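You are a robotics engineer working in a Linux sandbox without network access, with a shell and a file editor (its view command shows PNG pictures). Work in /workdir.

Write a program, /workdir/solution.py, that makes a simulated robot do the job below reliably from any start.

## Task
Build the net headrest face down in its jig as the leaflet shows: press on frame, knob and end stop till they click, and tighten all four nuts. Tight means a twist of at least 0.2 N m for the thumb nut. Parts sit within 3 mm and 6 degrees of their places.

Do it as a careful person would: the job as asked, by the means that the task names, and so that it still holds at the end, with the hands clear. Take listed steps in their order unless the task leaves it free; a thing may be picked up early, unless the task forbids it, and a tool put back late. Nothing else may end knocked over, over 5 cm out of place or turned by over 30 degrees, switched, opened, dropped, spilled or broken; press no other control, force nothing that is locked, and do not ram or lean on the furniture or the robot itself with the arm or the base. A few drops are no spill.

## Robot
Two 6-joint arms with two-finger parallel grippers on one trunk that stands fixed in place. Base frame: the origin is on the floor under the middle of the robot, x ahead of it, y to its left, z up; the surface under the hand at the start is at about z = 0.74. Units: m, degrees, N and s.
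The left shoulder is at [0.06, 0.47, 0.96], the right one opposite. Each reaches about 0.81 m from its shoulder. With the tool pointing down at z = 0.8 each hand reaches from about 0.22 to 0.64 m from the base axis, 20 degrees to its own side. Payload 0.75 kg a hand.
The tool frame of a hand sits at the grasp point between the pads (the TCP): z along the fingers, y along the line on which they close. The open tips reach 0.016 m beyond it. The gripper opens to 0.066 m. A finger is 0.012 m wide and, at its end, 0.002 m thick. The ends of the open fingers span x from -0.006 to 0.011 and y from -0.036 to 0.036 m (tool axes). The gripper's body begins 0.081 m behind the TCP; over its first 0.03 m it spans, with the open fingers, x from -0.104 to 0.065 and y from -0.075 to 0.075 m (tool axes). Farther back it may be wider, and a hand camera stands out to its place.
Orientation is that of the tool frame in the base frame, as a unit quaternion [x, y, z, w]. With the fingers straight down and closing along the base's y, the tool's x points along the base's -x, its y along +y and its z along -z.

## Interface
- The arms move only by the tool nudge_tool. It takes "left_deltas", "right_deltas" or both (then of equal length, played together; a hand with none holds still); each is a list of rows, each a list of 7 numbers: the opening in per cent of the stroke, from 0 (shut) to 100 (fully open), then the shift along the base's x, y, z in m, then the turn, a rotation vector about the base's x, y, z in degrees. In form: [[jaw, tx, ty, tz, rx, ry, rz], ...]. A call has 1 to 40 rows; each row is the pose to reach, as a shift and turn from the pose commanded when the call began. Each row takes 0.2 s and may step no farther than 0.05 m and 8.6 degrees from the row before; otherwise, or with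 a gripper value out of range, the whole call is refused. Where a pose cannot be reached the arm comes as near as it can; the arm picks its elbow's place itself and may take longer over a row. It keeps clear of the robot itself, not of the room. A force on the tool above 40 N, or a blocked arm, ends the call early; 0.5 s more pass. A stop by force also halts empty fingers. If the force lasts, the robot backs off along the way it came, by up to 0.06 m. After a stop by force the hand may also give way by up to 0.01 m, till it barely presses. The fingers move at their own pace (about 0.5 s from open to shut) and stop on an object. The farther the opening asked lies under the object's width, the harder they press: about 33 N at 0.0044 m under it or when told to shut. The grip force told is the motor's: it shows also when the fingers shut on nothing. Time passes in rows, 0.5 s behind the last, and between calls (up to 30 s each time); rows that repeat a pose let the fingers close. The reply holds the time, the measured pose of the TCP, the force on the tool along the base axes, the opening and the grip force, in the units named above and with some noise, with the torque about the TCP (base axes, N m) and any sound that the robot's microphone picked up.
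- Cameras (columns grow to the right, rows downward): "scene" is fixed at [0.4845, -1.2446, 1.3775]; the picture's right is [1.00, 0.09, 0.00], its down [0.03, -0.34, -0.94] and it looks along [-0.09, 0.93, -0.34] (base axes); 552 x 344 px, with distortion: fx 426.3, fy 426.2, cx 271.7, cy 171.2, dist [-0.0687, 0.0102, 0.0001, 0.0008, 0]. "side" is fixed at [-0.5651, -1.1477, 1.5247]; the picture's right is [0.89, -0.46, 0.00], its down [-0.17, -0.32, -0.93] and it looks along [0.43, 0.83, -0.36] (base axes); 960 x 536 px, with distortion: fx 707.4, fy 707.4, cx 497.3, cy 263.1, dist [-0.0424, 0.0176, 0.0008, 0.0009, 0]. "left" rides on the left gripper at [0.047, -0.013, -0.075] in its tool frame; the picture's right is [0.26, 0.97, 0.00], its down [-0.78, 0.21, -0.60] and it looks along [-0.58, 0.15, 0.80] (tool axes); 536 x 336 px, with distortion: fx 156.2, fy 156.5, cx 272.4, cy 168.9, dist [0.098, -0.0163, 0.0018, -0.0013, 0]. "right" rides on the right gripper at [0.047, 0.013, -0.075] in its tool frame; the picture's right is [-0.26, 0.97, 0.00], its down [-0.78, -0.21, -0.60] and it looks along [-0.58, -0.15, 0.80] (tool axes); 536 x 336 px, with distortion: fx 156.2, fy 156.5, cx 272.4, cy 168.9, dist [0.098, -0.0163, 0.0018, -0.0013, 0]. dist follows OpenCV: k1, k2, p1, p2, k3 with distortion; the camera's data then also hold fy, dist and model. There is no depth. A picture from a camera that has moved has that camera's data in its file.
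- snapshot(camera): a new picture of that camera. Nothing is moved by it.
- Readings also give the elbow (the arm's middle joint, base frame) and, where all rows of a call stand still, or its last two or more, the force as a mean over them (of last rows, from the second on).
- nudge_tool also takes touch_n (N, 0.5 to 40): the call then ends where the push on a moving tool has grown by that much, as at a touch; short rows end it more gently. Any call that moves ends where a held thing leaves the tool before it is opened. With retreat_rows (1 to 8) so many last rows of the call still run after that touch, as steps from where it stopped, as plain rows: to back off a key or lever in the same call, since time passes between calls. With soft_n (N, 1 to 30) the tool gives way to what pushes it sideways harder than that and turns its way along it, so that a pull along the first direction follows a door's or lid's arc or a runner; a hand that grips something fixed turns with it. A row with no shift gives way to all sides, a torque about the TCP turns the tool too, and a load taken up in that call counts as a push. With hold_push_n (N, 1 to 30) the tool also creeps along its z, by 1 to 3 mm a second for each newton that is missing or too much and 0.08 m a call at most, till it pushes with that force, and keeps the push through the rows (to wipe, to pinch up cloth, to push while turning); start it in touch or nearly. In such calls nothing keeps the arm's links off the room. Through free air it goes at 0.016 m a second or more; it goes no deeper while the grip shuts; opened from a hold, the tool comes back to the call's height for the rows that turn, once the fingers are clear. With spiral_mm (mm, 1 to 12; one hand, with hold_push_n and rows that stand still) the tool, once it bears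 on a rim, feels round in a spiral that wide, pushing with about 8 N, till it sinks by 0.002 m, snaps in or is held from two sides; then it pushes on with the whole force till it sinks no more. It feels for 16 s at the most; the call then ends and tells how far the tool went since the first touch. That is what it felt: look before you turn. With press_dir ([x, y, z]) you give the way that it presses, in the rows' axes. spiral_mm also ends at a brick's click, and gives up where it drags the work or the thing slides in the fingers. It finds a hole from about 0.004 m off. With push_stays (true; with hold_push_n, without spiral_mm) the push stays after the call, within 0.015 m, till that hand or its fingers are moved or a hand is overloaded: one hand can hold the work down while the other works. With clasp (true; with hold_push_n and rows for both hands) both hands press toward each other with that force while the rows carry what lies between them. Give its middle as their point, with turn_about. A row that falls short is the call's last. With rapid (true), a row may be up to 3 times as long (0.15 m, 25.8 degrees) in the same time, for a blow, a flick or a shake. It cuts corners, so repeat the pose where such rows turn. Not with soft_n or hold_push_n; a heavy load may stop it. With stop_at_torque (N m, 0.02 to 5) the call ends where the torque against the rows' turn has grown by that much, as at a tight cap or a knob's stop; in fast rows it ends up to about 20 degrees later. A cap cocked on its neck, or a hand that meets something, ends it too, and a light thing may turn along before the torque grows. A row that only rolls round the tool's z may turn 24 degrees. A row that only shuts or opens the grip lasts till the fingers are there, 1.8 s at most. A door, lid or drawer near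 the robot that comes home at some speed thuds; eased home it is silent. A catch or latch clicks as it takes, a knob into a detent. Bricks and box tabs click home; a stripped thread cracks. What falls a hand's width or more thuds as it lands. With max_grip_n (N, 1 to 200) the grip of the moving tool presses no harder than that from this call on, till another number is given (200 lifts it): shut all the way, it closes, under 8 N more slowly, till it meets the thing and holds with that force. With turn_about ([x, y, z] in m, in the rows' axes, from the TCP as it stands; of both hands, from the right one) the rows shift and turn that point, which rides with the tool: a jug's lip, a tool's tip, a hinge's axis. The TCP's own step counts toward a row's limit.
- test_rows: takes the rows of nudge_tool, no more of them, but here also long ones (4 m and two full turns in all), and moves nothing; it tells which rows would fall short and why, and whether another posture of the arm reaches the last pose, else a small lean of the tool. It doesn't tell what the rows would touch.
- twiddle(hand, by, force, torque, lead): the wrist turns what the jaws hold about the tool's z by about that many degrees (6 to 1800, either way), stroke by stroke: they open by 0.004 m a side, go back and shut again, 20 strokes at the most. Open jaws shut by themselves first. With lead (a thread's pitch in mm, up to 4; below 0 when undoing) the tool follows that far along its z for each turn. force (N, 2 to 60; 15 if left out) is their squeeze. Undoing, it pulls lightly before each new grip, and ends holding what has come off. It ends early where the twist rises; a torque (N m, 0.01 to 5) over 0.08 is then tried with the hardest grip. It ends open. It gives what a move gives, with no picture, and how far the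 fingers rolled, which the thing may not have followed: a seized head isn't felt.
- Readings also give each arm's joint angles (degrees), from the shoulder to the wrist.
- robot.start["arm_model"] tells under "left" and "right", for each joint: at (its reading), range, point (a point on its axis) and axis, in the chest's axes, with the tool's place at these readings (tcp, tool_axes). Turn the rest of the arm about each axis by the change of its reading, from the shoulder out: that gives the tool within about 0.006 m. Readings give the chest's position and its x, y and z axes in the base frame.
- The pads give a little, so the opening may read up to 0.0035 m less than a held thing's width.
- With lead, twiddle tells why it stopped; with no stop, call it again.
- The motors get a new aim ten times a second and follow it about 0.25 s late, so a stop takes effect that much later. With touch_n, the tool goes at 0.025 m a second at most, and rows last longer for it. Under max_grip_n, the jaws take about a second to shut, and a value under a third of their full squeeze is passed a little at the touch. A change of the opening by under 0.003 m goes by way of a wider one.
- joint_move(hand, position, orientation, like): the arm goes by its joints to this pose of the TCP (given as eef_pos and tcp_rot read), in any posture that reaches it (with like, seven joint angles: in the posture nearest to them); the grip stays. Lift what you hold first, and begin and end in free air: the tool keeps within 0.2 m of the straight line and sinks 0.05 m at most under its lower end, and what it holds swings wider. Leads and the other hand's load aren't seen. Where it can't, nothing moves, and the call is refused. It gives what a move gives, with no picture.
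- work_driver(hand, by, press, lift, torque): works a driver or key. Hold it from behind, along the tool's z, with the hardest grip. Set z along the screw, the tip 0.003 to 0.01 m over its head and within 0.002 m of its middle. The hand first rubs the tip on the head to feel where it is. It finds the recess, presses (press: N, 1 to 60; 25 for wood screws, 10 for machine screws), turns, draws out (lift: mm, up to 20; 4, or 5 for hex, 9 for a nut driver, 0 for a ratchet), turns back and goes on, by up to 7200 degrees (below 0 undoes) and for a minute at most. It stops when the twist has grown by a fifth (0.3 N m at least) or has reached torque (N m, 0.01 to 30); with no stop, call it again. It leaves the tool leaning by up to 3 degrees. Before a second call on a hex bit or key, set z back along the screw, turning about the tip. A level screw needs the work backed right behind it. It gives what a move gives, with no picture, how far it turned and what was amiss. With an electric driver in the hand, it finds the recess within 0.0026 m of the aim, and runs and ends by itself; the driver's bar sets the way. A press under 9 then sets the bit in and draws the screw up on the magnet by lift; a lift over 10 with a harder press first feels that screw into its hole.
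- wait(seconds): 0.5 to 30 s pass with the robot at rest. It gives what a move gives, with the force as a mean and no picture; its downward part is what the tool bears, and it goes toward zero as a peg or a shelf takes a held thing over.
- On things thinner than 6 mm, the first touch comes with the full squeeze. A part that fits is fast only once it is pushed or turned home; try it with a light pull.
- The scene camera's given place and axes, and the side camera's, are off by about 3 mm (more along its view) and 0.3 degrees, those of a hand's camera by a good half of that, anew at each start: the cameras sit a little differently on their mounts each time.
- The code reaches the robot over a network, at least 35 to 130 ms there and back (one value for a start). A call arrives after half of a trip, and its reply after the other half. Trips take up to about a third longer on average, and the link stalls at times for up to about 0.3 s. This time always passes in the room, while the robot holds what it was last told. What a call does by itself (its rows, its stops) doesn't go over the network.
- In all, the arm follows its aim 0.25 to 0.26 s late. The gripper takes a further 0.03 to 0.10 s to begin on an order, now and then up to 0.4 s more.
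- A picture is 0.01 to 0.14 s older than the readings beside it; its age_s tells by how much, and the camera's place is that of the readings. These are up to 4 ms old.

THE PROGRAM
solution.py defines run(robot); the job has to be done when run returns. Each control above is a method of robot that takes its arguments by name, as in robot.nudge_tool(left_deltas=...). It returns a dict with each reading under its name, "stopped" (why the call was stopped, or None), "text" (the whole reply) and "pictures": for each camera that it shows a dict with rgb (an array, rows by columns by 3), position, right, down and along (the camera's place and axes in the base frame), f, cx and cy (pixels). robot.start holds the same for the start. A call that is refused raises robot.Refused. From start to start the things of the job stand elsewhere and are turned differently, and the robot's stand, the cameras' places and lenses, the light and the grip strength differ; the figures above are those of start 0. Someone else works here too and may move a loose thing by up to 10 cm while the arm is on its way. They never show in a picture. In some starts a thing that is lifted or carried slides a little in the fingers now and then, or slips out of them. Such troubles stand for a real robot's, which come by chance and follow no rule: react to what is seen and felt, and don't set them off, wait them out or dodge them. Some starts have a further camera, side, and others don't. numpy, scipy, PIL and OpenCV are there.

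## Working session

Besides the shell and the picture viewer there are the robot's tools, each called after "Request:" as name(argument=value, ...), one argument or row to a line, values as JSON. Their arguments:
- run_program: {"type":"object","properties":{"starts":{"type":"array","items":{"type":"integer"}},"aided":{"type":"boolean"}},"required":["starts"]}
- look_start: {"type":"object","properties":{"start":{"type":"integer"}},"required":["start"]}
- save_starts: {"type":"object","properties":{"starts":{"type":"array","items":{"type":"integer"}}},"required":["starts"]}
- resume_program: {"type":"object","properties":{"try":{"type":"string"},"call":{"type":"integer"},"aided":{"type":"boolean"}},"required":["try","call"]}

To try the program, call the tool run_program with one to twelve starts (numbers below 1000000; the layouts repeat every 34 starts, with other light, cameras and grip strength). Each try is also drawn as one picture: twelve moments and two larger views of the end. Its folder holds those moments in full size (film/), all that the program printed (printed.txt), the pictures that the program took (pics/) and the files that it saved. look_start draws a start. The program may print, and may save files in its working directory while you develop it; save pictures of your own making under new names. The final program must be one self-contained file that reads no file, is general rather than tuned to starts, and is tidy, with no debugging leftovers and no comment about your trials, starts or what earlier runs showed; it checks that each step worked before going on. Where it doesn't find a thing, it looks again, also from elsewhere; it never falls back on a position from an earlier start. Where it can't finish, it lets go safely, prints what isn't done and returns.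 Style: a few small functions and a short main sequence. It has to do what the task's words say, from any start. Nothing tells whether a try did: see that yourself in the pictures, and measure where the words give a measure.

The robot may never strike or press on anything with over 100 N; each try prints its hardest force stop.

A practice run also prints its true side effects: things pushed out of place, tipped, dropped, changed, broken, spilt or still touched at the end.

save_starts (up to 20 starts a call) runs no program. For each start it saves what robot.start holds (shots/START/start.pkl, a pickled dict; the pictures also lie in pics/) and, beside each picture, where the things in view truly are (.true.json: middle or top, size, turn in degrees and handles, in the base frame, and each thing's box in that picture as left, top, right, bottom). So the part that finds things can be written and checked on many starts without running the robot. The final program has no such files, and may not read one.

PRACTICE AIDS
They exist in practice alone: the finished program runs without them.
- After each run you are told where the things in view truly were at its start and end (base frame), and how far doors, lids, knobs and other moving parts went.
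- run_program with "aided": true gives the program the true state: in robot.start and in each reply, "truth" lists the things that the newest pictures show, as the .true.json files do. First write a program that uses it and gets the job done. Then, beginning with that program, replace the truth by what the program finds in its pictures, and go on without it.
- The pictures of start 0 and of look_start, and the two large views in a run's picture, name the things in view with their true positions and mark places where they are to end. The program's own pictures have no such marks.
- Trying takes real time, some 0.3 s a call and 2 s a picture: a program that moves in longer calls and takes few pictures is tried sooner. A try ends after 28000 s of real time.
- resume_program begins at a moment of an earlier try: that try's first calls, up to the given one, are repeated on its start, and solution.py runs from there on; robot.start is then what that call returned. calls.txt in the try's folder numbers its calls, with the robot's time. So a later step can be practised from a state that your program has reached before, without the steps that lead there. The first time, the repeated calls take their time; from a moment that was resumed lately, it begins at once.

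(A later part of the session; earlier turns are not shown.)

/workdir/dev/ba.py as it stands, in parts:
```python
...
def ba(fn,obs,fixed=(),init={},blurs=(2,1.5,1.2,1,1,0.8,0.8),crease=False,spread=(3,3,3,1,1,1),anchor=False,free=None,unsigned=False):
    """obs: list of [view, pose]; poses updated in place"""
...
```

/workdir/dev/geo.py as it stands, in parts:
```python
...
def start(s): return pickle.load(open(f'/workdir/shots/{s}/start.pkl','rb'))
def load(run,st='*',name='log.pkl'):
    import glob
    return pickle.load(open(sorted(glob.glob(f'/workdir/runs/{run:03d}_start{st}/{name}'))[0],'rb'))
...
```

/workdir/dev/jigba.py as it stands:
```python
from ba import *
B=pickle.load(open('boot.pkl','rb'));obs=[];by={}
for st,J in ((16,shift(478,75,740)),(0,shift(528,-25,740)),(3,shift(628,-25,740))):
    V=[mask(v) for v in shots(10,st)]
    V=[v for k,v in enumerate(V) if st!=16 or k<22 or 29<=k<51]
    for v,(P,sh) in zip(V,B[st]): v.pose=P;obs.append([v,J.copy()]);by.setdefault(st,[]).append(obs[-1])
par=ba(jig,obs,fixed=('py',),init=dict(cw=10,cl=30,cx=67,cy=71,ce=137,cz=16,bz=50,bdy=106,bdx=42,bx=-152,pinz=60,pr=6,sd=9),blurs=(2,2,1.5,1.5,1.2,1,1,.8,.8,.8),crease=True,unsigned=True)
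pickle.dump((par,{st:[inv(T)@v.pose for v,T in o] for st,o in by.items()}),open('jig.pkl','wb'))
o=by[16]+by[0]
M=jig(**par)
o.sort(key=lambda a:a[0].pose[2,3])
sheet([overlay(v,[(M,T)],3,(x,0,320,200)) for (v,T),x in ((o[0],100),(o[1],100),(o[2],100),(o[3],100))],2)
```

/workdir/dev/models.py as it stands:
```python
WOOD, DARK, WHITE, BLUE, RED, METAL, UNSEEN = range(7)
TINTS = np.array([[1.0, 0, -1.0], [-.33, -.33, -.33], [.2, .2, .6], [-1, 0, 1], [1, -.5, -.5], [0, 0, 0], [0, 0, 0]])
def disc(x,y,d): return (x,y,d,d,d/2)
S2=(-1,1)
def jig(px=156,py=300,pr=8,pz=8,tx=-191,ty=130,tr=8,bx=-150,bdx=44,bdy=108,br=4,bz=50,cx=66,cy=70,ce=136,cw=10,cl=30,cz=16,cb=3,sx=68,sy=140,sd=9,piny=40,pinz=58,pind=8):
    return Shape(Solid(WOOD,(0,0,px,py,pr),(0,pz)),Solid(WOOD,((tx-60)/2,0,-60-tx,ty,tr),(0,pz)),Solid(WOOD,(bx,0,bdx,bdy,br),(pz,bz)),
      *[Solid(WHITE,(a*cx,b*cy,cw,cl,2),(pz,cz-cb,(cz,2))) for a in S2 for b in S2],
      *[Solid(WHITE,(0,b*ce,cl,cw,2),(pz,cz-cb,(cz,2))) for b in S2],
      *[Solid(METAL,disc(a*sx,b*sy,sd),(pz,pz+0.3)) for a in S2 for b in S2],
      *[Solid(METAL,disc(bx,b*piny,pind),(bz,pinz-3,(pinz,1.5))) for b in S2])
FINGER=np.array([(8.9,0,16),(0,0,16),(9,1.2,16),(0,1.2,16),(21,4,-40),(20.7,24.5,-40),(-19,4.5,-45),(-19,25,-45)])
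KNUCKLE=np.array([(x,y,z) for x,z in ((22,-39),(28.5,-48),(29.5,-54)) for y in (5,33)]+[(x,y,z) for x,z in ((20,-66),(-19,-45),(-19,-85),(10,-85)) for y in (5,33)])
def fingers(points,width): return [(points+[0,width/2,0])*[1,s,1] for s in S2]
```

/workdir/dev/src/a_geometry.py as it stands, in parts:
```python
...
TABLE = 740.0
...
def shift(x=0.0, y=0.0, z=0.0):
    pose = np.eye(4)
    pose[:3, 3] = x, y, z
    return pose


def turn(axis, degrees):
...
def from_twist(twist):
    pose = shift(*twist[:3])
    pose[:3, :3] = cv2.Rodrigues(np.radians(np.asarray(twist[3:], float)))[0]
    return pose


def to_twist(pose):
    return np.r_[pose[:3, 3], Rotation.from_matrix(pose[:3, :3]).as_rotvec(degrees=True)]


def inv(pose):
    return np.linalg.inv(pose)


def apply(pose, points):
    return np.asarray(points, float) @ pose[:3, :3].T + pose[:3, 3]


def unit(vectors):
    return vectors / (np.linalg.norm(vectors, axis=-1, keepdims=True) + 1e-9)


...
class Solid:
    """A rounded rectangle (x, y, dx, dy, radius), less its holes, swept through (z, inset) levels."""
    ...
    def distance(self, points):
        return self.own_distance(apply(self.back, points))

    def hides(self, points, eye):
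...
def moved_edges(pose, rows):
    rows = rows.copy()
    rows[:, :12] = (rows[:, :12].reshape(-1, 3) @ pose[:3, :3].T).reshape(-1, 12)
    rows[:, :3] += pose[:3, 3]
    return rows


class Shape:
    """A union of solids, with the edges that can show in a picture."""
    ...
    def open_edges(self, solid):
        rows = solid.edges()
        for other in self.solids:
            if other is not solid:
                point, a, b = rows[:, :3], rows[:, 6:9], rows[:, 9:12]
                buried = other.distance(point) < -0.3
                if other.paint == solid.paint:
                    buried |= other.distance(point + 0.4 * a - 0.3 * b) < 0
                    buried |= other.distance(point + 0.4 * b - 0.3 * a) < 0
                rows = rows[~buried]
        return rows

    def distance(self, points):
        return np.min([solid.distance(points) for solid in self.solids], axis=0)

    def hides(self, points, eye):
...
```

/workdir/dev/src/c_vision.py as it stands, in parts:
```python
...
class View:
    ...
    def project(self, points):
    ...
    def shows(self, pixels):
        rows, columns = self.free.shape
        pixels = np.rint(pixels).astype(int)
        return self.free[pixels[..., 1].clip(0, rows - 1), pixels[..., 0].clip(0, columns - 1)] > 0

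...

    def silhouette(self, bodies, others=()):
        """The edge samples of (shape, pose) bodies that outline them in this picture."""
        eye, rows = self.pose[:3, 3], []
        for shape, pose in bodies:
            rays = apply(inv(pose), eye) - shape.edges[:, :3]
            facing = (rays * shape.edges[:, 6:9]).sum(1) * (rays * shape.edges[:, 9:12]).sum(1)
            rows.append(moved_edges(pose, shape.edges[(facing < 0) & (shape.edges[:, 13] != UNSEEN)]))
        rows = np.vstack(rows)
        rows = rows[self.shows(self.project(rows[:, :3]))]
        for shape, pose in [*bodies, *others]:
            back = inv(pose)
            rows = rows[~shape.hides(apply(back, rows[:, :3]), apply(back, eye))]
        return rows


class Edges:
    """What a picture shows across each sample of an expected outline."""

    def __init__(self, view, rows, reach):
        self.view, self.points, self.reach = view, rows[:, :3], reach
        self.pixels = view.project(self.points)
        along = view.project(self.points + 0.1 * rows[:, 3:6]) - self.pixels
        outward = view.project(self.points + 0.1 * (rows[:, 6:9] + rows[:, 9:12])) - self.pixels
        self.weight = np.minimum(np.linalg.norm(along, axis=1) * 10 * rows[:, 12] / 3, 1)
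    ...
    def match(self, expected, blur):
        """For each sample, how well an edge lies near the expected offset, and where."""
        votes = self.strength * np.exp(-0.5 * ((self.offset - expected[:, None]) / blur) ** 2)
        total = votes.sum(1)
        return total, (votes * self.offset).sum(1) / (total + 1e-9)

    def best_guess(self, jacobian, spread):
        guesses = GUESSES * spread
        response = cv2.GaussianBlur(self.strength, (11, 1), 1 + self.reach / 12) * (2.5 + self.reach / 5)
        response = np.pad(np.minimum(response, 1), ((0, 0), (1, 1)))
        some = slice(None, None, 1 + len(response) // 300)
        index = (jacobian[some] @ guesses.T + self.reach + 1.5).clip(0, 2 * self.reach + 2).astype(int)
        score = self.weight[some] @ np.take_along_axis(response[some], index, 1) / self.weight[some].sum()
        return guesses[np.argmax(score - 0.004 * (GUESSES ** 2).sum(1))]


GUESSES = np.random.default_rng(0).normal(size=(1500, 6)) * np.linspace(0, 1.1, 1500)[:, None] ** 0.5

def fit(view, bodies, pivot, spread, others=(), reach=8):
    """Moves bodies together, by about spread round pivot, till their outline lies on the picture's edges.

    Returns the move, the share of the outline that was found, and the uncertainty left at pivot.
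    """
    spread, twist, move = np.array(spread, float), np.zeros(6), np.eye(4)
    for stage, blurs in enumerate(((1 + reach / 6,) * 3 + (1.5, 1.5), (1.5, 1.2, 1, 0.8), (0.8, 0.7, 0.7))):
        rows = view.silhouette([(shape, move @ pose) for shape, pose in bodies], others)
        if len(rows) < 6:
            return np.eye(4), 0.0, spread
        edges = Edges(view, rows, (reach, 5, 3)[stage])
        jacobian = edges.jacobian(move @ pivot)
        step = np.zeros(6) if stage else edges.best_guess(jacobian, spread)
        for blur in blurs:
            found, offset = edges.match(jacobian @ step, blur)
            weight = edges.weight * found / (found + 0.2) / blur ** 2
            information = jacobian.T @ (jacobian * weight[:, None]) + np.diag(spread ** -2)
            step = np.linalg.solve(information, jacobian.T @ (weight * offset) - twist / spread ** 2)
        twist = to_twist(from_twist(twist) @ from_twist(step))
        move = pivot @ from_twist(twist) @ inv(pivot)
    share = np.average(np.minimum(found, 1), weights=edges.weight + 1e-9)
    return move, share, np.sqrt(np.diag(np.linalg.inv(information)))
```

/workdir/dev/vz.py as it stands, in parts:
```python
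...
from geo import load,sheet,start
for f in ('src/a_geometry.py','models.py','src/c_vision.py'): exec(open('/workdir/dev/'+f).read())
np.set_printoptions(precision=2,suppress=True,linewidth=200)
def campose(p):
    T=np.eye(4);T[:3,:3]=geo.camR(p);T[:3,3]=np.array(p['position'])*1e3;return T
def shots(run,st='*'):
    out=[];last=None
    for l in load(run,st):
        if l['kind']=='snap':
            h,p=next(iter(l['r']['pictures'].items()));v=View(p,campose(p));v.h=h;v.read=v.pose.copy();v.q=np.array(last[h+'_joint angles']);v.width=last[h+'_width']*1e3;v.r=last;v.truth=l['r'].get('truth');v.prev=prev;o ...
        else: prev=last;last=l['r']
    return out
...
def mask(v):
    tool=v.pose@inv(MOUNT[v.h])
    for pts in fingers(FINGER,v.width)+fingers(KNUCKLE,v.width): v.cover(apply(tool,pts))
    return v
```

View /workdir/dev/m.png

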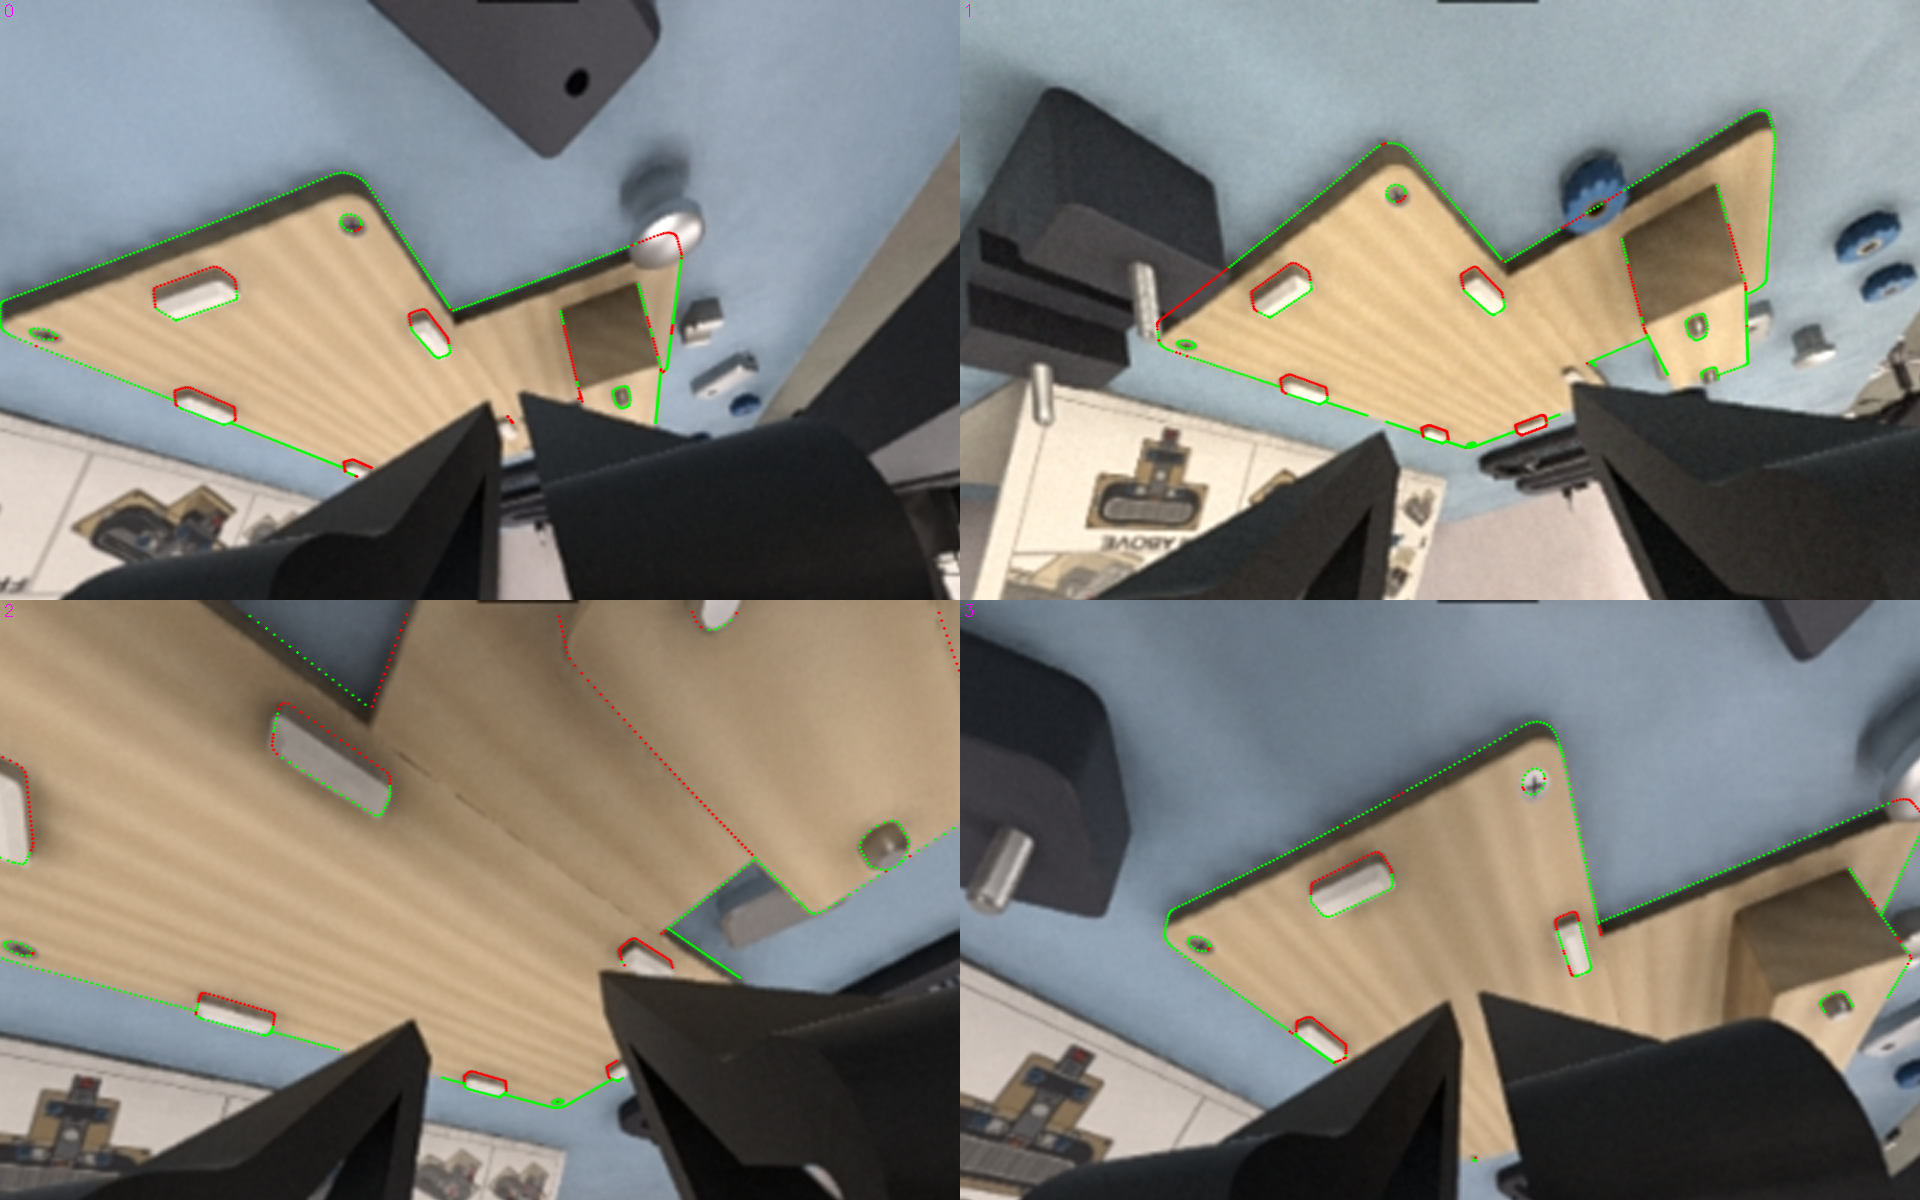

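```bash
cd /workdir/dev; python - <<'E'
import re
s=open('models.py').read()
a=s.index('def jig(');b=s.index('FINGER=')
s=s[:a]+'''def jig(px=156,py=296,pr=8,pz=8,pc=0.8,tx=-190,ty=130,tr=8,bx=-150,bdx=40,bdy=104,br=3,bz=55,cx=66,cy=70,ce=136,cw=10,cl=30,cz=18,cb=2,ci=2,sx=68,sy=138,sd=9,piny=38,pinz=64,pind=8):
    return Shape(Solid(WOOD,(0,0,px,py,pr),(0,pz-1,(pz,pc))),Solid(WOOD,((tx-60)/2,0,-60-tx,ty,tr),(0,pz-1,(pz,pc))),Solid(WOOD,(bx,0,bdx,bdy,br),(pz,bz)),
      *[Solid(WHITE,(a*cx,b*cy,cw,cl,3),(pz,cz-cb,(cz,ci))) for a in S2 for b in S2],
      *[Solid(WHITE,(0,b*ce,cl,cw,3),(pz,cz-cb,(cz,ci))) for b in S2],
      *[Solid(METAL,disc(a*sx,b*sy,sd),(pz,pz+0.3)) for a in S2 for b in S2],
      *[Solid(METAL,disc(bx,b*piny,pind),(bz,pinz-3,(pinz,1.5))) for b in S2])
'''+s[b:]
open('models.py','w').write(s)
s=open('jigba.py').read()
s=re.sub(r"par=ba.*","par=ba(jig,obs,fixed=('cy',),blurs=(3,2,2,1.5,1.5,1.2,1,1,.8,.8,.8),crease=True,unsigned=True)",s)
s=s.replace("v.pose=P;","P=P.copy();P[:3,3]=J[:3,3]+(P[:3,3]-J[:3,3])*.985;v.pose=P;")
open('jigba.py','w').write(s)
E
python jigba.py
cat > armfit.py <<'E'
from vz import *
from scipy.optimize import least_squares
par,P=pickle.load(open('jig.pkl','rb'))
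def chain(h,q):
    s={'left':-1,'right':1}[h]
    A=shift(60,-470*s,960)@turn('z',s*q[0]);B=A@turn('y',q[1]);C=B@shift(59.55,0,300)@turn('y',q[2]);D=C@shift(0,0,300)@turn('z',s*q[3]);E=D@turn('y',q[4]);F=E@turn('z',s*q[5])@shift(0,0,199.8)
    return A,B,C,D,E,F
def torques(h,q):
    A,B,C,D,E,F=chain(h,q);s={'left':-1,'right':1}[h]
    m=[(0.8,apply(B,[20,0,200]),1),(0.75,apply(C,[0,0,190]),2),(1.0,apply(F,[5,0,-110]),5)]
    ax=[s*A[:3,2],B[:3,1],C[:3,1],s*D[:3,2],E[:3,1],s*F[:3,2]];o=[T[:3,3] for T in (A,B,C,D,E,F)]
    return np.array([sum(np.cross(p-o[j],[0,0,-9.81e-3*w])@ax[j] for w,p,k in m if k>=j) for j in range(6)])
for st,J0 in ((16,(478,75)),(0,(528,-25)),(3,(628,-25))):
    V=shots(10,st);V=[v for k,v in enumerate(V) if st!=16 or k<22 or 29<=k<51]
    for v,p in zip(V,P[st]):
        v.j=p;v.q6=np.delete(v.q,2);v.t=torques(v.h,v.q6);v.d=np.sign(v.q6-np.delete(v.prev[v.h+'_joint angles'],2))
        v.m=inv(chain(v.h,v.q6)[-1])@v.read
    for mode in ((1,0,0),(1,1,0),(1,0,1),(1,1,1)):
        def res(x,raw=False):
            out=[]
            for v in V:
                y=x[2:].reshape(2,-1)[int(v.h=='right')]
                T=chain(v.h,v.q6+y[:6]+mode[0]*y[6:12]*v.t+mode[1]*y[12:18]*np.tanh(v.t/0.05)+mode[2]*y[18:24]*v.d)[-1]@v.m@from_twist(y[24:30])
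                out.append(to_twist(inv(T)@shift(*(x[:2]+J0),740)@v.j))
            if raw: return np.array(out)
            return np.r_[(np.array(out)/[.5,.5,.5,.15,.15,.15]).ravel(),x[2:]/np.tile([3]*6+[1]*18+[1.5]*3+[.3]*3,2)]
        r=least_squares(res,np.zeros(62),loss='soft_l1',max_nfev=12);e=res(r.x,True)
        print(st,mode,'J',r.x[:2]+J0,'rms',e.std(0),'med',np.median(abs(e),0))
        if mode in((1,1,1),(1,0,0)):
            for y in r.x[2:].reshape(2,5,6): print('    ',*y)
E
time python armfit.py
```

```text
jig 132 share 0.80 px=154.77, py=294.97, pr=8.02, pz=8.94, pc=-0.27, tx=-189.24, ty=129.03, tr=7.97, bx=-149.71, bdx=39.56, bdy=103.68, br=3.00, bz=55.49, cx=65.84, ce=135.89, cw=9.10, cl=29.12, cz=17.77, cb=1.74, ci=1.29, sx=67.91, sy=137.43, sd=7.10, piny=37.97, pinz=64.37, pind=7.71
16 (1, 0, 0) J [482.41  68.59] rms [0.8  0.66 0.51 0.17 0.16 0.12] med [0.51 0.46 0.42 0.09 0.08 0.07]
     [ 0.34 -0.64  0.01  0.16 -1.16 -3.47] [-0.    0.06 -0.04  0.37  0.27 -0.01] [ 0. -0.  0. -0. -0. -0.] [-0. -0. -0.  0.  0. -0.] [ 0.63 -0.77 -1.19 -0.03 -0.09  0.53]
     [ 0.82  0.92 -0.51 -2.94 -0.58  2.19] [ 0.   -0.05  0.04  0.41 -0.24 -0.  ] [-0. -0.  0.  0.  0.  0.] [ 0. -0.  0.  0. -0.  0.] [ 1.52  1.35 -0.2   0.12 -0.03 -0.13]
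16 (1, 1, 0) J [480.6   70.34] rms [1.   0.78 0.6  0.14 0.11 0.13] med [0.58 0.64 0.39 0.09 0.07 0.07]
16 (1, 0, 1) J [481.13  69.53] rms [0.96 0.68 0.55 0.14 0.12 0.12] med [0.55 0.51 0.4  0.09 0.07 0.07]
16 (1, 1, 1) J [481.12  69.57] rms [0.96 0.67 0.55 0.15 0.11 0.12] med [0.52 0.46 0.39 0.08 0.07 0.07]
     [ 0.35 -0.58  0.03  0.19 -1.22 -3.22] [-0.    0.08  0.02  0.39  0.32 -0.  ] [-0.   -0.42  0.02  0.06 -0.01 -0.03] [ 0.02  0.    0.    0.06  0.02 -0.01] [ 1.01 -1.5  -1.33 -0.03 -0.22  0.75]
     [ 1.    0.43 -0.37 -3.25 -0.63  2.5 ] [ 0.   -0.04  0.09  0.23 -0.01 -0.  ] [-0.    0.33 -0.3   0.01 -0.04 -0.05] [ 0.   -0.01  0.02  0.01  0.02  0.  ] [ 1.88  1.22  0.06 -0.04  0.02 -0.06]
0 (1, 0, 0) J [530.62 -25.6 ] rms [1.   1.11 0.7  0.2  0.18 0.14] med [0.46 0.6  0.39 0.09 0.09 0.07]
     [-0.07 -0.65 -0.04 -0.7  -0.32  0.03] [-0.    0.04  0.15  0.09 -0.06 -0.  ] [-0. -0. -0. -0. -0. -0.] [ 0.  0.  0.  0.  0. -0.] [-0.95 -0.81 -0.61 -0.23 -0.15  0.34]
     [ 0.02 -0.16  0.07  1.25 -1.36  0.09] [ 0.    0.01  0.04  0.4  -0.28  0.  ] [ 0.  0.  0. -0. -0. -0.] [-0.  0.  0. -0.  0. -0.] [-0.23 -1.83 -0.49 -0.15 -0.06  0.09]
0 (1, 1, 0) J [529.71 -25.37] rms [1.07 1.19 0.73 0.2  0.18 0.14] med [0.49 0.74 0.47 0.1  0.08 0.08]
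0 (1, 0, 1) J [529.67 -25.47] rms [1.02 1.21 0.72 0.2  0.19 0.14] med [0.42 0.66 0.48 0.08 0.11 0.09]
0 (1, 1, 1) J [530.52 -25.82] rms [0.97 1.09 0.7  0.2  0.18 0.13] med [0.32 0.5  0.45 0.08 0.09 0.09]
     [-0.05 -0.41 -0.01 -0.69 -0.32  0.05] [ 0.    0.05  0.14  0.19 -0.01  0.  ] [-0.   -0.36 -0.01 -0.    0.02  0.01] [-0.03 -0.01  0.01  0.05  0.03 -0.05] [-0.99 -0.97 -0.71 -0.19 -0.15  0.35]
     [ 0.01 -0.07  0.11  1.24 -1.43  0.1 ] [-0.   -0.    0.05  0.02  0.04  0.  ] [-0.   -0.06  0.09  0.04 -0.04  0.01] [-0.01 -0.03 -0.07 -0.08  0.01  0.01] [-0.25 -1.53 -0.5  -0.22 -0.07  0.09]
3 (1, 0, 0) J [630.54 -24.85] rms [1.07 1.01 0.82 0.16 0.15 0.16] med [0.51 0.54 0.31 0.09 0.05 0.09]
     [ 1.56 -0.9   0.16 -4.49 -1.76  0.5 ] [ 0.    0.06  0.16 -0.12 -0.51 -0.  ] [ 0. -0.  0.  0. -0. -0.] [ 0. -0.  0. -0.  0.  0.] [-0.18  0.36  1.17 -0.12  0.3  -0.05]
     [-1.1  -0.51  0.03  4.62 -2.03  1.42] [-0.   -0.    0.2   0.43 -0.23  0.  ] [ 0. -0.  0. -0. -0. -0.] [-0. -0. -0.  0.  0. -0.] [ 1.63 -1.11 -0.78 -0.24  0.02 -0.15]
3 (1, 1, 0) J [629.75 -24.94] rms [1.17 1.09 0.96 0.17 0.16 0.18] med [0.57 0.51 0.49 0.09 0.07 0.09]
3 (1, 0, 1) J [628.32 -24.98] rms [1.52 1.55 1.5  1.65 1.09 0.83] med [0.78 0.84 0.61 1.88 0.87 0.89]
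3 (1, 1, 1) J [628.32 -24.98] rms [1.49 1.56 1.58 1.58 1.03 0.77] med [1.02 1.19 0.63 1.74 0.8  0.79]
     [ 1.14 -0.05  0.06 -1.7  -0.51 -0.36] [ 0.    0.01  0.05  0.04 -0.11 -0.  ] [ 0.   -0.05  0.06  0.24 -0.41 -0.  ] [-0.05  0.04  0.09  0.11  0.01 -0.12] [-0.11 -0.01  0.1  -0.2   0.56  0.97]
     [-0.31 -0.02  0.03  2.1  -0.63  1.44] [ 0.   -0.04  0.13  0.03 -0.07 -0.  ] [ 0.   -0.02  0.03 -0.04 -0.23 -0.  ] [ 0.1   0.02 -0.06 -0.13  0.07 -0.25] [ 0.21 -0.07 -0.1  -0.34 -0.42  1.21]
real	1m28.554s
user	1m32.242s
sys	0m0.292s
```

```bash
cd /workdir/dev
cat > src/d_kinematics.py <<'E'
# ---------------------------------------------------------------- kinematics

SHOULDERS = {"left": shift(60, 470, 960), "right": shift(60, -470, 960)}
SENSES = {"left": np.array([-1, 1, 1, -1, 1, -1]), "right": np.ones(6)}
MOUNTS = {"left": from_twist([47.14, -12.52, -75, -31.18, -24.0, 72.39]),
          "right": from_twist([47.14, 12.52, -75, -25.7, -33.41, 100.83])}
ELBOW, FOREARM, TOOL = (59.55, 0, 300.0), 300.0, 199.8
AXES = (2, 1, 1, 2, 1, 2)


def links(hand, joints):
    """The poses of the six links; the last is the tool's."""
    steps = (SHOULDERS[hand], np.eye(4), shift(*ELBOW), shift(z=FOREARM), np.eye(4), shift(z=TOOL))
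    pose, poses = np.eye(4), []
    for step, axis, angle in zip(steps, AXES, joints):
        pose = pose @ step @ turn("xyz"[axis], angle)
        poses.append(pose)
    return np.array(poses)


def joints_for(hand, tool):
    """Joint angles for a tool pose; beyond its reach the arm is stretched toward it."""
    wrist = apply(tool, [0, 0, -TOOL]) - SHOULDERS[hand][:3, 3]
    upper, crank = np.linalg.norm(ELBOW), np.arctan2(ELBOW[0], ELBOW[2])
    bend = np.arccos(np.clip((wrist @ wrist - upper ** 2 - FOREARM ** 2) / (2 * upper * FOREARM), -1, 1))
    lean = (np.arctan2(np.hypot(*wrist[:2]), wrist[2])
            - np.arctan2(FOREARM * np.sin(bend), upper + FOREARM * np.cos(bend)))
    arm = np.degrees([np.arctan2(wrist[1], wrist[0]), lean - crank, bend + crank])
    rest = turn("y", -arm[1] - arm[2]) @ turn("z", -arm[0]) @ tool
    return np.r_[arm, np.degrees([np.arctan2(rest[1, 2], rest[0, 2]), np.arccos(np.clip(rest[2, 2], -1, 1)),
                                  np.arctan2(rest[2, 1], -rest[2, 0])])]


def weight_torques(poses):
    """Roughly the torque, in N m, that the arm's weight puts on each joint."""
    torques = np.zeros(6)
    for mass, link, centre in ((0.8, 1, (20, 0, 200)), (0.75, 2, (0, 0, 190)), (1.0, 5, (5, 0, -110))):
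        lever = apply(poses[link], centre) - poses[:, :3, 3]
        axes = poses[range(6), :3, AXES]
        torques[:link + 1] += (0.0098 * mass * (lever[:, 0] * axes[:, 1] - lever[:, 1] * axes[:, 0]))[:link + 1]
    return torques


class Calibration:
    """The jig's place and each arm's joint offsets, sag and camera seat, from sightings of the jig."""

    ARM_GUESS = np.r_[np.zeros(6), 0, 0.03, 0.1, 0.2, 0, 0, np.zeros(6)]
    ARM_SPREAD = np.r_[1, 1, 0.7, 3, 2, 3, 0.01, 0.08, 0.1, 0.3, 0.3, 0.01, 1.2, 1.2, 1.2, 0.2, 0.2, 0.2]
    PLAY = np.array([0.3, 0.3, 0.3, 0.06, 0.06, 0.06])
    SLOTS = {"left": slice(3, 21), "right": slice(21, 39)}

    def __init__(self):
        self.guess = np.r_[0, 0, 0, self.ARM_GUESS, self.ARM_GUESS]
        self.spread = np.r_[30, 30, 0.3, self.ARM_SPREAD, self.ARM_SPREAD]
        self.values, self.covariance = self.guess.copy(), np.diag(self.spread ** 2)
        self.sightings = []

    def jig(self):
        return shift(*self.values[:2], TABLE) @ turn("z", self.values[2])

    def deviation(self, hand, joints):
        values = self.values[self.SLOTS[hand]]
        return values[:6] + values[6:12] * weight_torques(links(hand, joints))

    def tool(self, hand, joints):
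        return links(hand, joints + self.deviation(hand, joints))[-1]

    def joints(self, hand, tool):
        joints = joints_for(hand, tool)
        return joints - self.deviation(hand, joints - self.deviation(hand, joints))

    def mount(self, hand):
        return MOUNTS[hand] @ from_twist(self.values[self.SLOTS[hand]][12:])

    def camera(self, hand, joints):
        """The camera's pose, and how it moves against the jig with each of the values."""
        poses = links(hand, joints + self.deviation(hand, joints))
        camera = poses[-1] @ self.mount(hand)
        seen = inv(camera) @ np.vstack([poses, [self.jig()]])
        axes = seen[range(7), :3, AXES + (2,)]
        turns = np.c_[np.radians(np.cross(seen[:, :3, 3], axes)), axes].T
        slopes = np.zeros((6, len(self.values)))
        slopes[:3, :2], slopes[:, 2] = -camera[:2, :3].T, -turns[:, 6]
        slopes[:, self.SLOTS[hand]] = np.c_[turns[:, :6], turns[:, :6] * weight_torques(poses), np.eye(6)]
        return camera, slopes

    def doubt(self, hand, joints):
        """Covariance of the camera's pose against the jig."""
        slopes = self.camera(hand, joints)[1]
        return slopes @ self.covariance @ slopes.T + np.diag(self.PLAY ** 2)

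    def learn(self, hand, joints, camera, information):
        weight = inv(inv(information + 1e-6 * np.eye(6)) + np.diag(self.PLAY ** 2))
        self.sightings.append((hand, joints, inv(self.jig()) @ camera, weight))
        for _ in range(3 if len(self.sightings) < 12 else 1):
            matrix, vector = np.diag(self.spread ** -2), (self.guess - self.values) / self.spread ** 2
            for hand, joints, seen, weight in self.sightings:
                camera, slopes = self.camera(hand, joints)
                error = to_twist(inv(camera) @ self.jig() @ seen)
                pull = slopes.T @ weight / (1 + error @ weight @ error / 20)
                matrix, vector = matrix + pull @ slopes, vector + pull @ error
            self.covariance = inv(matrix)
            self.values = self.values + self.covariance @ vector


E
python - <<'E'
s=open('src/a_geometry.py').read()
old=s[s.index("                buried = other.distance(point) < -0.3"):s.index("                rows = rows[~buried]")]
new='''                beside, across, beyond = (other.distance(point + i * a + j * b) < 0
                                          for i, j in ((0.4, -0.3), (-0.3, 0.4), (0.3, 0.3)))
                buried = (other.distance(point) < -0.3) | (beside & across) | ((beside | across) & ~beyond)
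'''
s=s.replace(old,new)
open('src/a_geometry.py','w').write(s)
s=open('src/c_vision.py').read()
a=s.index("    def silhouette");b=s.index("class Edges")
s=s[:a]+'''    def outlines(self, bodies, others=()):
        """The edge samples of (shape, pose) bodies that should show in this picture."""
        eye, rows = self.pose[:3, 3], []
        for shape, pose in bodies:
            rays = unit(apply(inv(pose), eye) - shape.edges[:, :3])
            first, second = (rays * shape.edges[:, 6:9]).sum(1), (rays * shape.edges[:, 9:12]).sum(1)
            lighter = (shape.edges[:, 6:9] - shape.edges[:, 9:12]) @ pose[2, :3]
            crease = (first > 0.15) & (second > 0.15) & (np.abs(lighter) > 0.55)
            edges = shape.edges.copy()
            edges[crease & (lighter > 0), 6:9] *= -1
            edges[crease & (lighter < 0), 9:12] *= -1
            edges[crease, 13] = LIGHT
            rows.append(moved_edges(pose, edges[((first * second < 0) | crease) & (shape.edges[:, 13] != UNSEEN)]))
        rows = np.vstack(rows)
        rows = rows[self.shows(self.project(rows[:, :3]))]
        for shape, pose in [*bodies, *others]:
            back = inv(pose)
            rows = rows[~shape.hides(apply(back, rows[:, :3]), apply(back, eye))]
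        return rows


'''+s[b:]
a=s.index("def fit(")
s=s[:a]+'''def fit(view, bodies, pivot, doubt, others=(), reach=8):
    """Moves bodies together, by about doubt round pivot, till their outlines lie on the picture's edges.

    Returns the move, the share of the outlines that was found, and the information gained at pivot.
    """
    doubt = np.diag(np.square(doubt)) if np.ndim(doubt) == 1 else doubt
    prior, twist, move = inv(doubt), np.zeros(6), np.eye(4)
    for stage, blurs in enumerate(((1 + reach / 6,) * 3 + (1.5, 1.5), (1.5, 1.2, 1, 0.8), (0.8, 0.7, 0.7))):
        rows = view.outlines([(shape, move @ pose) for shape, pose in bodies], others)
        if len(rows) < 6:
            return np.eye(4), 0.0, np.zeros((6, 6))
        edges = Edges(view, rows, (reach, min(reach, 5), 3)[stage])
        jacobian = edges.jacobian(move @ pivot)
        step = np.zeros(6) if stage else edges.best_guess(jacobian, np.linalg.cholesky(doubt))
        for blur in blurs:
            found, offset = edges.match(jacobian @ step, blur)
            weight = edges.weight * found / (found + 0.2) / blur ** 2
            weight /= 1 + weight.sum() / 300
            information = jacobian.T @ (jacobian * weight[:, None])
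            step = np.linalg.solve(information + prior, jacobian.T @ (weight * offset) - prior @ twist)
        twist = to_twist(from_twist(twist) @ from_twist(step))
        move = pivot @ from_twist(twist) @ inv(pivot)
    return move, np.average(np.minimum(found, 1), weights=edges.weight + 1e-9), information


'''
s=s.replace("""    def best_guess(self, jacobian, spread):
        guesses = GUESSES * spread""","""    def best_guess(self, jacobian, spread):
        guesses = GUESSES @ spread.T""")
open('src/c_vision.py','w').write(s)
s=open('models.py').read()
s=s.replace("WOOD, DARK, WHITE, BLUE, RED, METAL, UNSEEN = range(7)","WOOD, DARK, LIGHT, BLUE, RED, ANY, UNSEEN = range(7)").replace("[.2, .2, .6]","[.33, .33, .33]").replace("WHITE","ANY").replace("METAL","ANY")
a=s.index('def jig(');b=s.index('FINGER=')
s=s[:a]+'''def jig(px=155.2,py=295.3,pr=8,pz=9,tx=-189.5,ty=129.3,tr=8,bx=-149.8,bdx=39.6,bdy=103.7,br=3,bz=55.5,cx=65.9,cy=70,ce=135.9,cw=9.1,cl=29.1,cz=17.8,cb=1.7,ci=1.3,sx=68,sy=137.7,sd=9,piny=38,pinz=64.4,pind=7.7):
    return Shape(Solid(WOOD,(0,0,px,py,pr),(0,pz)),Solid(WOOD,((tx-60)/2,0,-60-tx,ty,tr),(0,pz)),Solid(ANY,(bx,0,bdx,bdy,br),(pz,bz)),
      *[Solid(ANY,(a*cx,b*cy,cw,cl,3),(pz,cz-cb,(cz,ci))) for a in S2 for b in S2],
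      *[Solid(ANY,(0,b*ce,cl,cw,3),(pz,cz-cb,(cz,ci))) for b in S2],
      *[Solid(ANY,disc(bx,b*piny,pind),(bz,pinz-3,(pinz,1.5))) for b in S2])
'''+s[b:]
open('models.py','w').write(s)
s=open('vz.py').read()
s=s.replace("'src/c_vision.py')","'src/c_vision.py','src/d_kinematics.py')").replace("silhouette","outlines").replace("v.q=np.array(last[h+'_joint angles'])","v.q=np.delete(last[h+'_joint angles'],2)*SENSES[h];v.qq=joints_for(h,toolread(last,h))")
s=s.replace("def shots(","""def toolread(r,h):
    T=shift(*np.array(r[h+'_eef_pos'])*1e3);T[:3,:3]=Rotation.from_quat(r[h+'_tcp_rot']).as_matrix();return T
def shots(""")
open('vz.py','w').write(s)
E
cat > t.py <<'E'
from vz import *
V=shots(10,16)
for v in V[:3]+V[30:33]:
    print(v.q,v.qq-v.q,joints_for(v.h,v.read@inv(MOUNTS[v.h]))-v.q, to_twist(inv(links(v.h,v.q)[-1]@MOUNTS[v.h])@v.read))
l=[l for l in load(10,16) if l['kind']=='snap'][0]['r']
print({k:v for k,v in l['pictures']['left'].items() if k!='rgb'}); print(v.r['text'])
for st in (0,3,16):
  for h in SENSES:
    e=np.array([to_twist(inv(links(v.h,v.q)[-1]@MOUNTS[v.h])@v.read) for v in shots(10,st) if v.h==h]);print(st,h,e.mean(0),e.std(0))
E
python t.py
```

```text
[-39.7  14.8 101.5  -0.1  64.7  -6.6] [ 0.05 -0.09  0.1  -0.02 -0.18 -0.12] [ 0.03 -0.    0.04 -0.04 -0.05  0.08] [ 0.17 -0.1   0.12 -0.   -0.05  0.  ]
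[-38.4  21.3  86.8  -0.   72.4 -57.9] [-0.01 -0.03 -0.04  0.06 -0.02 -0.12] [ 0.01 -0.05  0.04 -0.01 -0.06  0.11] [ 0.14  0.15 -0.13 -0.01 -0.12  0.03]
[-44.5  25.8  77.9 -13.2  69.2  57.9] [-0.   -0.03 -0.05 -0.02  0.09  0.11] [-0.02 -0.05 -0.   -0.01  0.02  0.16] [-0.06  0.32 -0.21 -0.02 -0.11  0.16]
[ 41.   20.  106.3  34.   38.1 -67.9] [-0.05  0.    0.02  0.22  0.04 -0.19] [ 0.16 -0.18 -0.12 -0.27  0.17  0.52] [ 1.22  1.69 -0.1   0.01 -0.04  0.05]
[59.5 48.1 39.9 -6.2 79.2 25.8] [-0.01  0.05 -0.06  0.05  0.03  0.07] [ 0.12  0.14 -0.54 -0.01  0.43  0.19] [ 1.31  0.69 -1.35  0.02 -0.07  0.09]
[  35.    18.5  115.1   67.4   36.4 -103.4] [-0.03 -0.01  0.01  0.01  0.01  0.11] [ 0.12 -0.27  0.03 -0.19 -0.05  0.51] [ 1.13  1.46  0.   -0.04 -0.14  0.08]
{'position': array([0.32, 0.23, 0.98]), 'right': array([0.31, 0.95, 0.  ]), 'down': array([ 0.77, -0.26,  0.58]), 'along': array([ 0.56, -0.18, -0.81]), 'f': 156.2, 'cx': 272.4, 'cy': 168.9, 'fy': 156.5, 'dist': array([ 0.1 , -0.02,  0.  , -0.  ,  0.  ]), 'model': 'radial', 'age_s': 0.023}
clock: 255.2
left_eef_pos: [0.3489, 0.45, 1.0005]
left_tcp_rot: [0.0, 1.0, 0.003, -0.005]
left_ft_force: [1.3, 0.0, 0.0]
left_mean force: [1.23, 0.39, -0.09]
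left_wrist_torque: [0.06, -0.01, 0.02]
left_width: 0.0654
left_grasp_force: 0.0
left_joint angles: [4.1, -11.4, 0.0, 114.0, -0.3, 78.1, 4.2]
left_elbow: [0.0588, 0.4699, 1.2659]
right_eef_pos: [0.3692, -0.1201, 0.8749]
right_tcp_rot: [-0.626, 0.684, 0.263, 0.266]
right_ft_force: [5.8, 4.5, -3.2]
right_mean force: [6.54, 4.3, -3.58]
right_wrist_torque: [0.02, 0.1, 0.2]
right_width: 0.0061
right_grasp_force: 0.0
right_joint angles: [35.0, 18.5, 0.0, 115.1, 67.4, 36.4, -103.4]
right_elbow: [0.1839, -0.383, 1.2261]
right joints allow a turn about the tool's z of: [280.0, -70.0]
chest position: [-0.0001, 0.0003, 0.96]
chest axes: [[1.0, 0.0, 0.0], [0.0, 1.0, 0.0], [0.0, 0.0, 1.0]]
0 left [-0.06 -0.05 -0.15  0.04 -0.   -0.04] [0.27 0.29 0.25 0.06 0.06 0.05]
0 right [ 0.61  1.44 -0.57  0.05  0.01  0.05] [0.36 0.28 0.35 0.05 0.03 0.04]
3 left [-0.11 -0.06 -0.28 -0.03  0.1  -0.02] [0.26 0.26 0.21 0.05 0.03 0.05]
3 right [ 1.22  1.5  -0.95 -0.03  0.11 -0.02] [0.34 0.42 0.56 0.04 0.04 0.05]
16 left [-0.04 -0.1  -0.1  -0.   -0.07  0.04] [0.21 0.29 0.28 0.04 0.04 0.05]
16 right [ 0.96  1.35 -0.83 -0.02 -0.08  0.07] [0.42 0.47 0.79 0.04 0.04 0.04]
```

```bash
cd /workdir/dev; cat > t.py <<'E'
from vz import *
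l=[l for l in load(10,16) if l['kind']=='snap'][0]['r']
print([l['pictures']['left'][k].tolist() for k in ('position','right','down')])
for st in (0,3,16):
  for h in SENSES:
    V=[v for v in shots(10,st) if v.h==h]
    e=np.array([to_twist(inv(toolread(v.r,h))@v.read@inv(MOUNTS[v.h])) for v in V]);print(st,h,e.mean(0),e.std(0))
    e=np.array([v.read[:3,3]-(toolread(v.r,h)@MOUNTS[h])[:3,3] for v in V]);print('   base',e.mean(0),e.std(0))
    s=start(st);print('   start',to_twist(inv(toolread(s,h))@campose(s['pictures'][h])@inv(MOUNTS[h])))
E
python t.py
```

```text
[[0.3221, 0.2291, 0.9778], [0.3127, 0.9498, 0.004], [0.7706, -0.2561, 0.5836]]
0 left [ 0.28 -0.11 -0.    0.04  0.08  0.02] [0.18 0.17 0.17 0.06 0.05 0.06]
   base [-0.16  0.13  0.01] [0.16 0.14 0.19]
   start [ 0.02 -0.02  0.02 -0.04  0.07 -0.04]
0 right [-0.85  0.53 -1.19 -0.07  0.07 -0.03] [0.3  0.35 0.35 0.05 0.06 0.05]
   base [-0.01  0.78  1.52] [0.14 0.19 0.15]
   start [ 0.08  1.1  -1.78  0.04  0.15 -0.02]
3 left [ 0.27  0.04 -0.02 -0.07  0.05 -0.05] [0.2  0.16 0.16 0.03 0.04 0.04]
   base [-0.18  0.1  -0.07] [0.2  0.2  0.15]
   start [-0.   -0.05  0.42 -0.02  0.01 -0.11]
3 right [-0.91  1.16 -1.63 -0.06 -0.02 -0.15] [0.64 0.25 0.36 0.06 0.05 0.04]
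   base [-0.8   0.83  1.85] [0.16 0.2  0.16]
   start [ 0.93  0.86 -1.68 -0.01  0.01 -0.13]
16 left [ 0.19 -0.18 -0.01  0.02  0.04  0.13] [0.16 0.18 0.19 0.04 0.04 0.05]
   base [-0.17  0.08  0.01] [0.17 0.18 0.19]
   start [-0.12  0.09  0.01 -0.08 -0.05  0.05]
16 right [-0.76  0.56 -1.44  0.03  0.04  0.05] [0.72 0.43 0.4  0.05 0.04 0.04]
   base [-0.62  0.86  1.72] [0.18 0.18 0.15]
   start [ 0.74  0.79 -1.8   0.02  0.14  0.09]
```

```bash
cd /workdir/dev; python - <<'E'
s=open('vz.py').read()
s=s.replace("    out=[];last=None\n    for l in load(run,st):","""    out=[];last=None;L=load(run,st);s0=L[0]['r'];seat={}
    for h in SENSES:
        c=campose(s0['pictures'][h]);t=toolread(s0,h);d=shift(*((t@MOUNTS[h])[:3,3]-c[:3,3]));seat[h]=(d,inv(d@c)@t)
    for l in L:""")
s=s.replace("v.q=np.delete(last[h+'_joint angles'],2)*SENSES[h];v.qq=joints_for(h,toolread(last,h))","v.q=joints_for(h,seat[h][0]@v.read@seat[h][1])")
open('vz.py','w').write(s)
E
cat > cal.py <<'E'
from vz import *
import time
out={}
for st,J in ((16,(478,75)),(0,(528,-25)),(3,(628,-25))):
    V=[mask(v) for v in shots(10,st)];M=jig();C=Calibration();C.guess[:2]=C.values[:2]=J
    V=[v for k,v in enumerate(V) if st!=16 or k<22 or 29<=k<51];t=time.time()
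    for v in V:
        v.pose=C.camera(v.h,v.q)[0];D=C.doubt(v.h,v.q);reach=int(np.clip(3+8*np.sqrt(np.trace(D[3:,3:])),4,30))
        mv,v.sh,v.I=fit(v,[(M,C.jig())],v.pose,D*2+np.diag([1,1,1,.1,.1,.1]),reach=reach);p=v.pose;v.pose=inv(mv)@v.pose
        v.inn=apply(mv,C.tool(v.h,v.q)[:3,3])-C.tool(v.h,v.q)[:3,3]
        C.learn(v.h,v.q,v.pose,v.I)
    print(st,time.time()-t,C.values[:3]);print(C.values[3:].reshape(2,-1));print(np.sqrt(np.diag(C.covariance))[:21])
    print(' share',np.array([v.sh for v in V]))
    print(' innov',np.array([np.linalg.norm(v.inn) for v in V]).round(1))
    E=[to_twist(inv(C.camera(h,q)[0])@C.jig()@s) for h,q,s,w in C.sightings]
    print(' chi',np.array([e@s[3]@e for e,s in zip(E,C.sightings)]).round(0),np.std(E,0))
    out[st]=C.values
pickle.dump(out,open('cal.pkl','wb'))
E
python cal.py
```

```text
16 2.515393018722534 [484.5   65.55  -0.35]
[[-0.48  0.46 -0.83 -0.05 -1.16  4.21  0.    0.   -0.01  0.06  0.21 -0.    1.05  1.07 -2.02 -0.03  0.14  0.1 ]
 [ 0.72  0.25 -0.29 -3.29 -0.64  2.61  0.   -0.02  0.05  0.17  0.07  0.    1.08  1.2  -0.18  0.16 -0.02 -0.03]]
[0.54 0.56 0.07 0.06 0.18 0.23 0.04 0.06 0.21 0.01 0.01 0.06 0.16 0.15 0.01 0.28 0.31 0.37 0.05 0.12 0.16]
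 share [0.81 0.7  0.75 0.81 0.85 0.72 0.81 0.75 0.76 0.81 0.71 0.75 0.82 0.78 0.74 0.79 0.79 0.82 0.85 0.69 0.8  0.83 0.51 0.78 0.8  0.78 0.79 0.76 0.74 0.79 0.77 0.77 0.78 0.82 0.73 0.68 0.76 0.81 0.77
 0.75 0.8  0.8  0.82 0.79]
 innov [ 6.9  0.8  2.7  1.5  1.2  1.6  0.2  0.5  0.2  0.4  0.2  0.5  0.6  0.3  0.3  0.5  0.2  0.3  0.5  0.3  0.2  0.3 15.2  7.   3.3  2.9  3.5  2.6  1.4  0.7  0.7  0.3  0.3  0.6  0.7  0.8  0.5  0.5  0.4
  0.5  1.   1.   0.2  0.4]
 chi [  3.   3.   1.   2.   0.   4.   2.   1.   1.   2.   1.   1.   3.   1.   1.   2.   0.   3.   1.   1.   1.   2. 178.   1.   3.   1.   2.   3.   2.   1.   6.   1.   2.   4.   2.   3.   1.   1.   1.
   2.   2.   2.   1.   1.] [1.01 0.47 0.5  0.08 0.28 0.11]
0 2.250830888748169 [532.33 -25.98   0.27]
[[ 0.18 -0.15  0.12  0.62 -0.24  0.15  0.    0.01  0.02 -0.05 -0.06 -0.   -1.63 -0.43 -0.65 -0.15  0.1   0.13]
 [ 0.04 -0.   -0.15  1.11 -1.24 -0.04  0.   -0.    0.    0.07 -0.01  0.   -1.24 -0.72 -0.4   0.21 -0.02  0.02]]
[0.44 0.49 0.06 0.05 0.18 0.25 0.03 0.05 0.21 0.01 0.01 0.06 0.13 0.12 0.01 0.25 0.35 0.33 0.05 0.12 0.16]
 share [0.61 0.63 0.75 0.64 0.7  0.74 0.67 0.71 0.77 0.7  0.65 0.68 0.76 0.75 0.68 0.63 0.77 0.76 0.68 0.76 0.73 0.73 0.8  0.72 0.77 0.69 0.75 0.78 0.76 0.67 0.78 0.68 0.69 0.77 0.78 0.79 0.77 0.75 0.8
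 0.73 0.79 0.8  0.77 0.78]
 innov [7.3 3.7 1.7 1.8 1.1 1.4 1.1 0.4 1.4 0.7 1.  0.4 0.9 0.4 0.4 0.2 0.3 0.9 0.8 0.5 0.3 0.4 8.  1.9 0.9 1.3 0.7 1.6 0.4 0.5 0.9 0.8 0.4 0.6 0.3 0.4 0.7 0.4 0.4 0.1 0.8 0.5 0.4 0.4]
 chi [32.  4.  1.  3.  1.  4.  1.  1.  2.  2.  1.  1.  3.  2.  4.  5.  2.  1.  1.  1.  1.  1.  2.  2.  1.  4.  2.  1.  1.  1.  2.  1.  1.  2.  1.  2.  6.  1.  1.  1.  2.  0.  2.  0.] [0.37 0.35 0.44 0.06 0.07 0.09]
3 2.2211496829986572 [635.34 -24.81   0.2 ]
[[-1.29 -0.17 -0.21  4.39 -1.68 -0.66  0.    0.03  0.09  0.08 -0.16  0.    0.04  1.12  2.69 -0.14  0.19  0.14]
 [-1.28 -0.24 -0.22  4.53 -1.9   0.97  0.    0.    0.08 -0.21 -0.18  0.    1.82 -0.09 -0.58  0.14  0.01 -0.04]]
[0.4  0.5  0.05 0.04 0.18 0.3  0.03 0.05 0.2  0.01 0.01 0.07 0.11 0.13 0.01 0.25 0.35 0.3  0.05 0.12 0.16]
 share [0.71 0.75 0.66 0.69 0.64 0.72 0.73 0.66 0.69 0.68 0.77 0.73 0.76 0.69 0.7  0.78 0.77 0.71 0.7  0.69 0.68 0.71 0.78 0.84 0.82 0.77 0.79 0.74 0.71 0.77 0.84 0.77 0.79 0.82 0.73 0.79 0.78 0.8  0.78
 0.76 0.79 0.78 0.83 0.81]
 innov [4.5 0.8 1.8 1.5 0.9 0.5 0.8 0.7 0.6 1.1 0.6 0.5 0.8 1.1 0.6 0.1 0.5 0.7 1.4 0.7 0.6 0.6 5.5 4.8 1.3 0.9 0.5 1.  0.8 1.1 0.7 0.8 0.5 1.2 2.1 0.8 0.2 0.1 1.2 0.5 0.7 0.9 0.7 0.7]
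 chi [5. 3. 6. 4. 2. 2. 2. 1. 2. 5. 1. 2. 2. 5. 1. 0. 1. 2. 7. 5. 2. 1. 4. 3. 4. 2. 2. 3. 3. 4. 4. 2. 1. 2. 6. 2. 0. 1. 4. 2. 6. 3. 2. 3.] [0.35 0.47 0.49 0.06 0.09 0.07]
```

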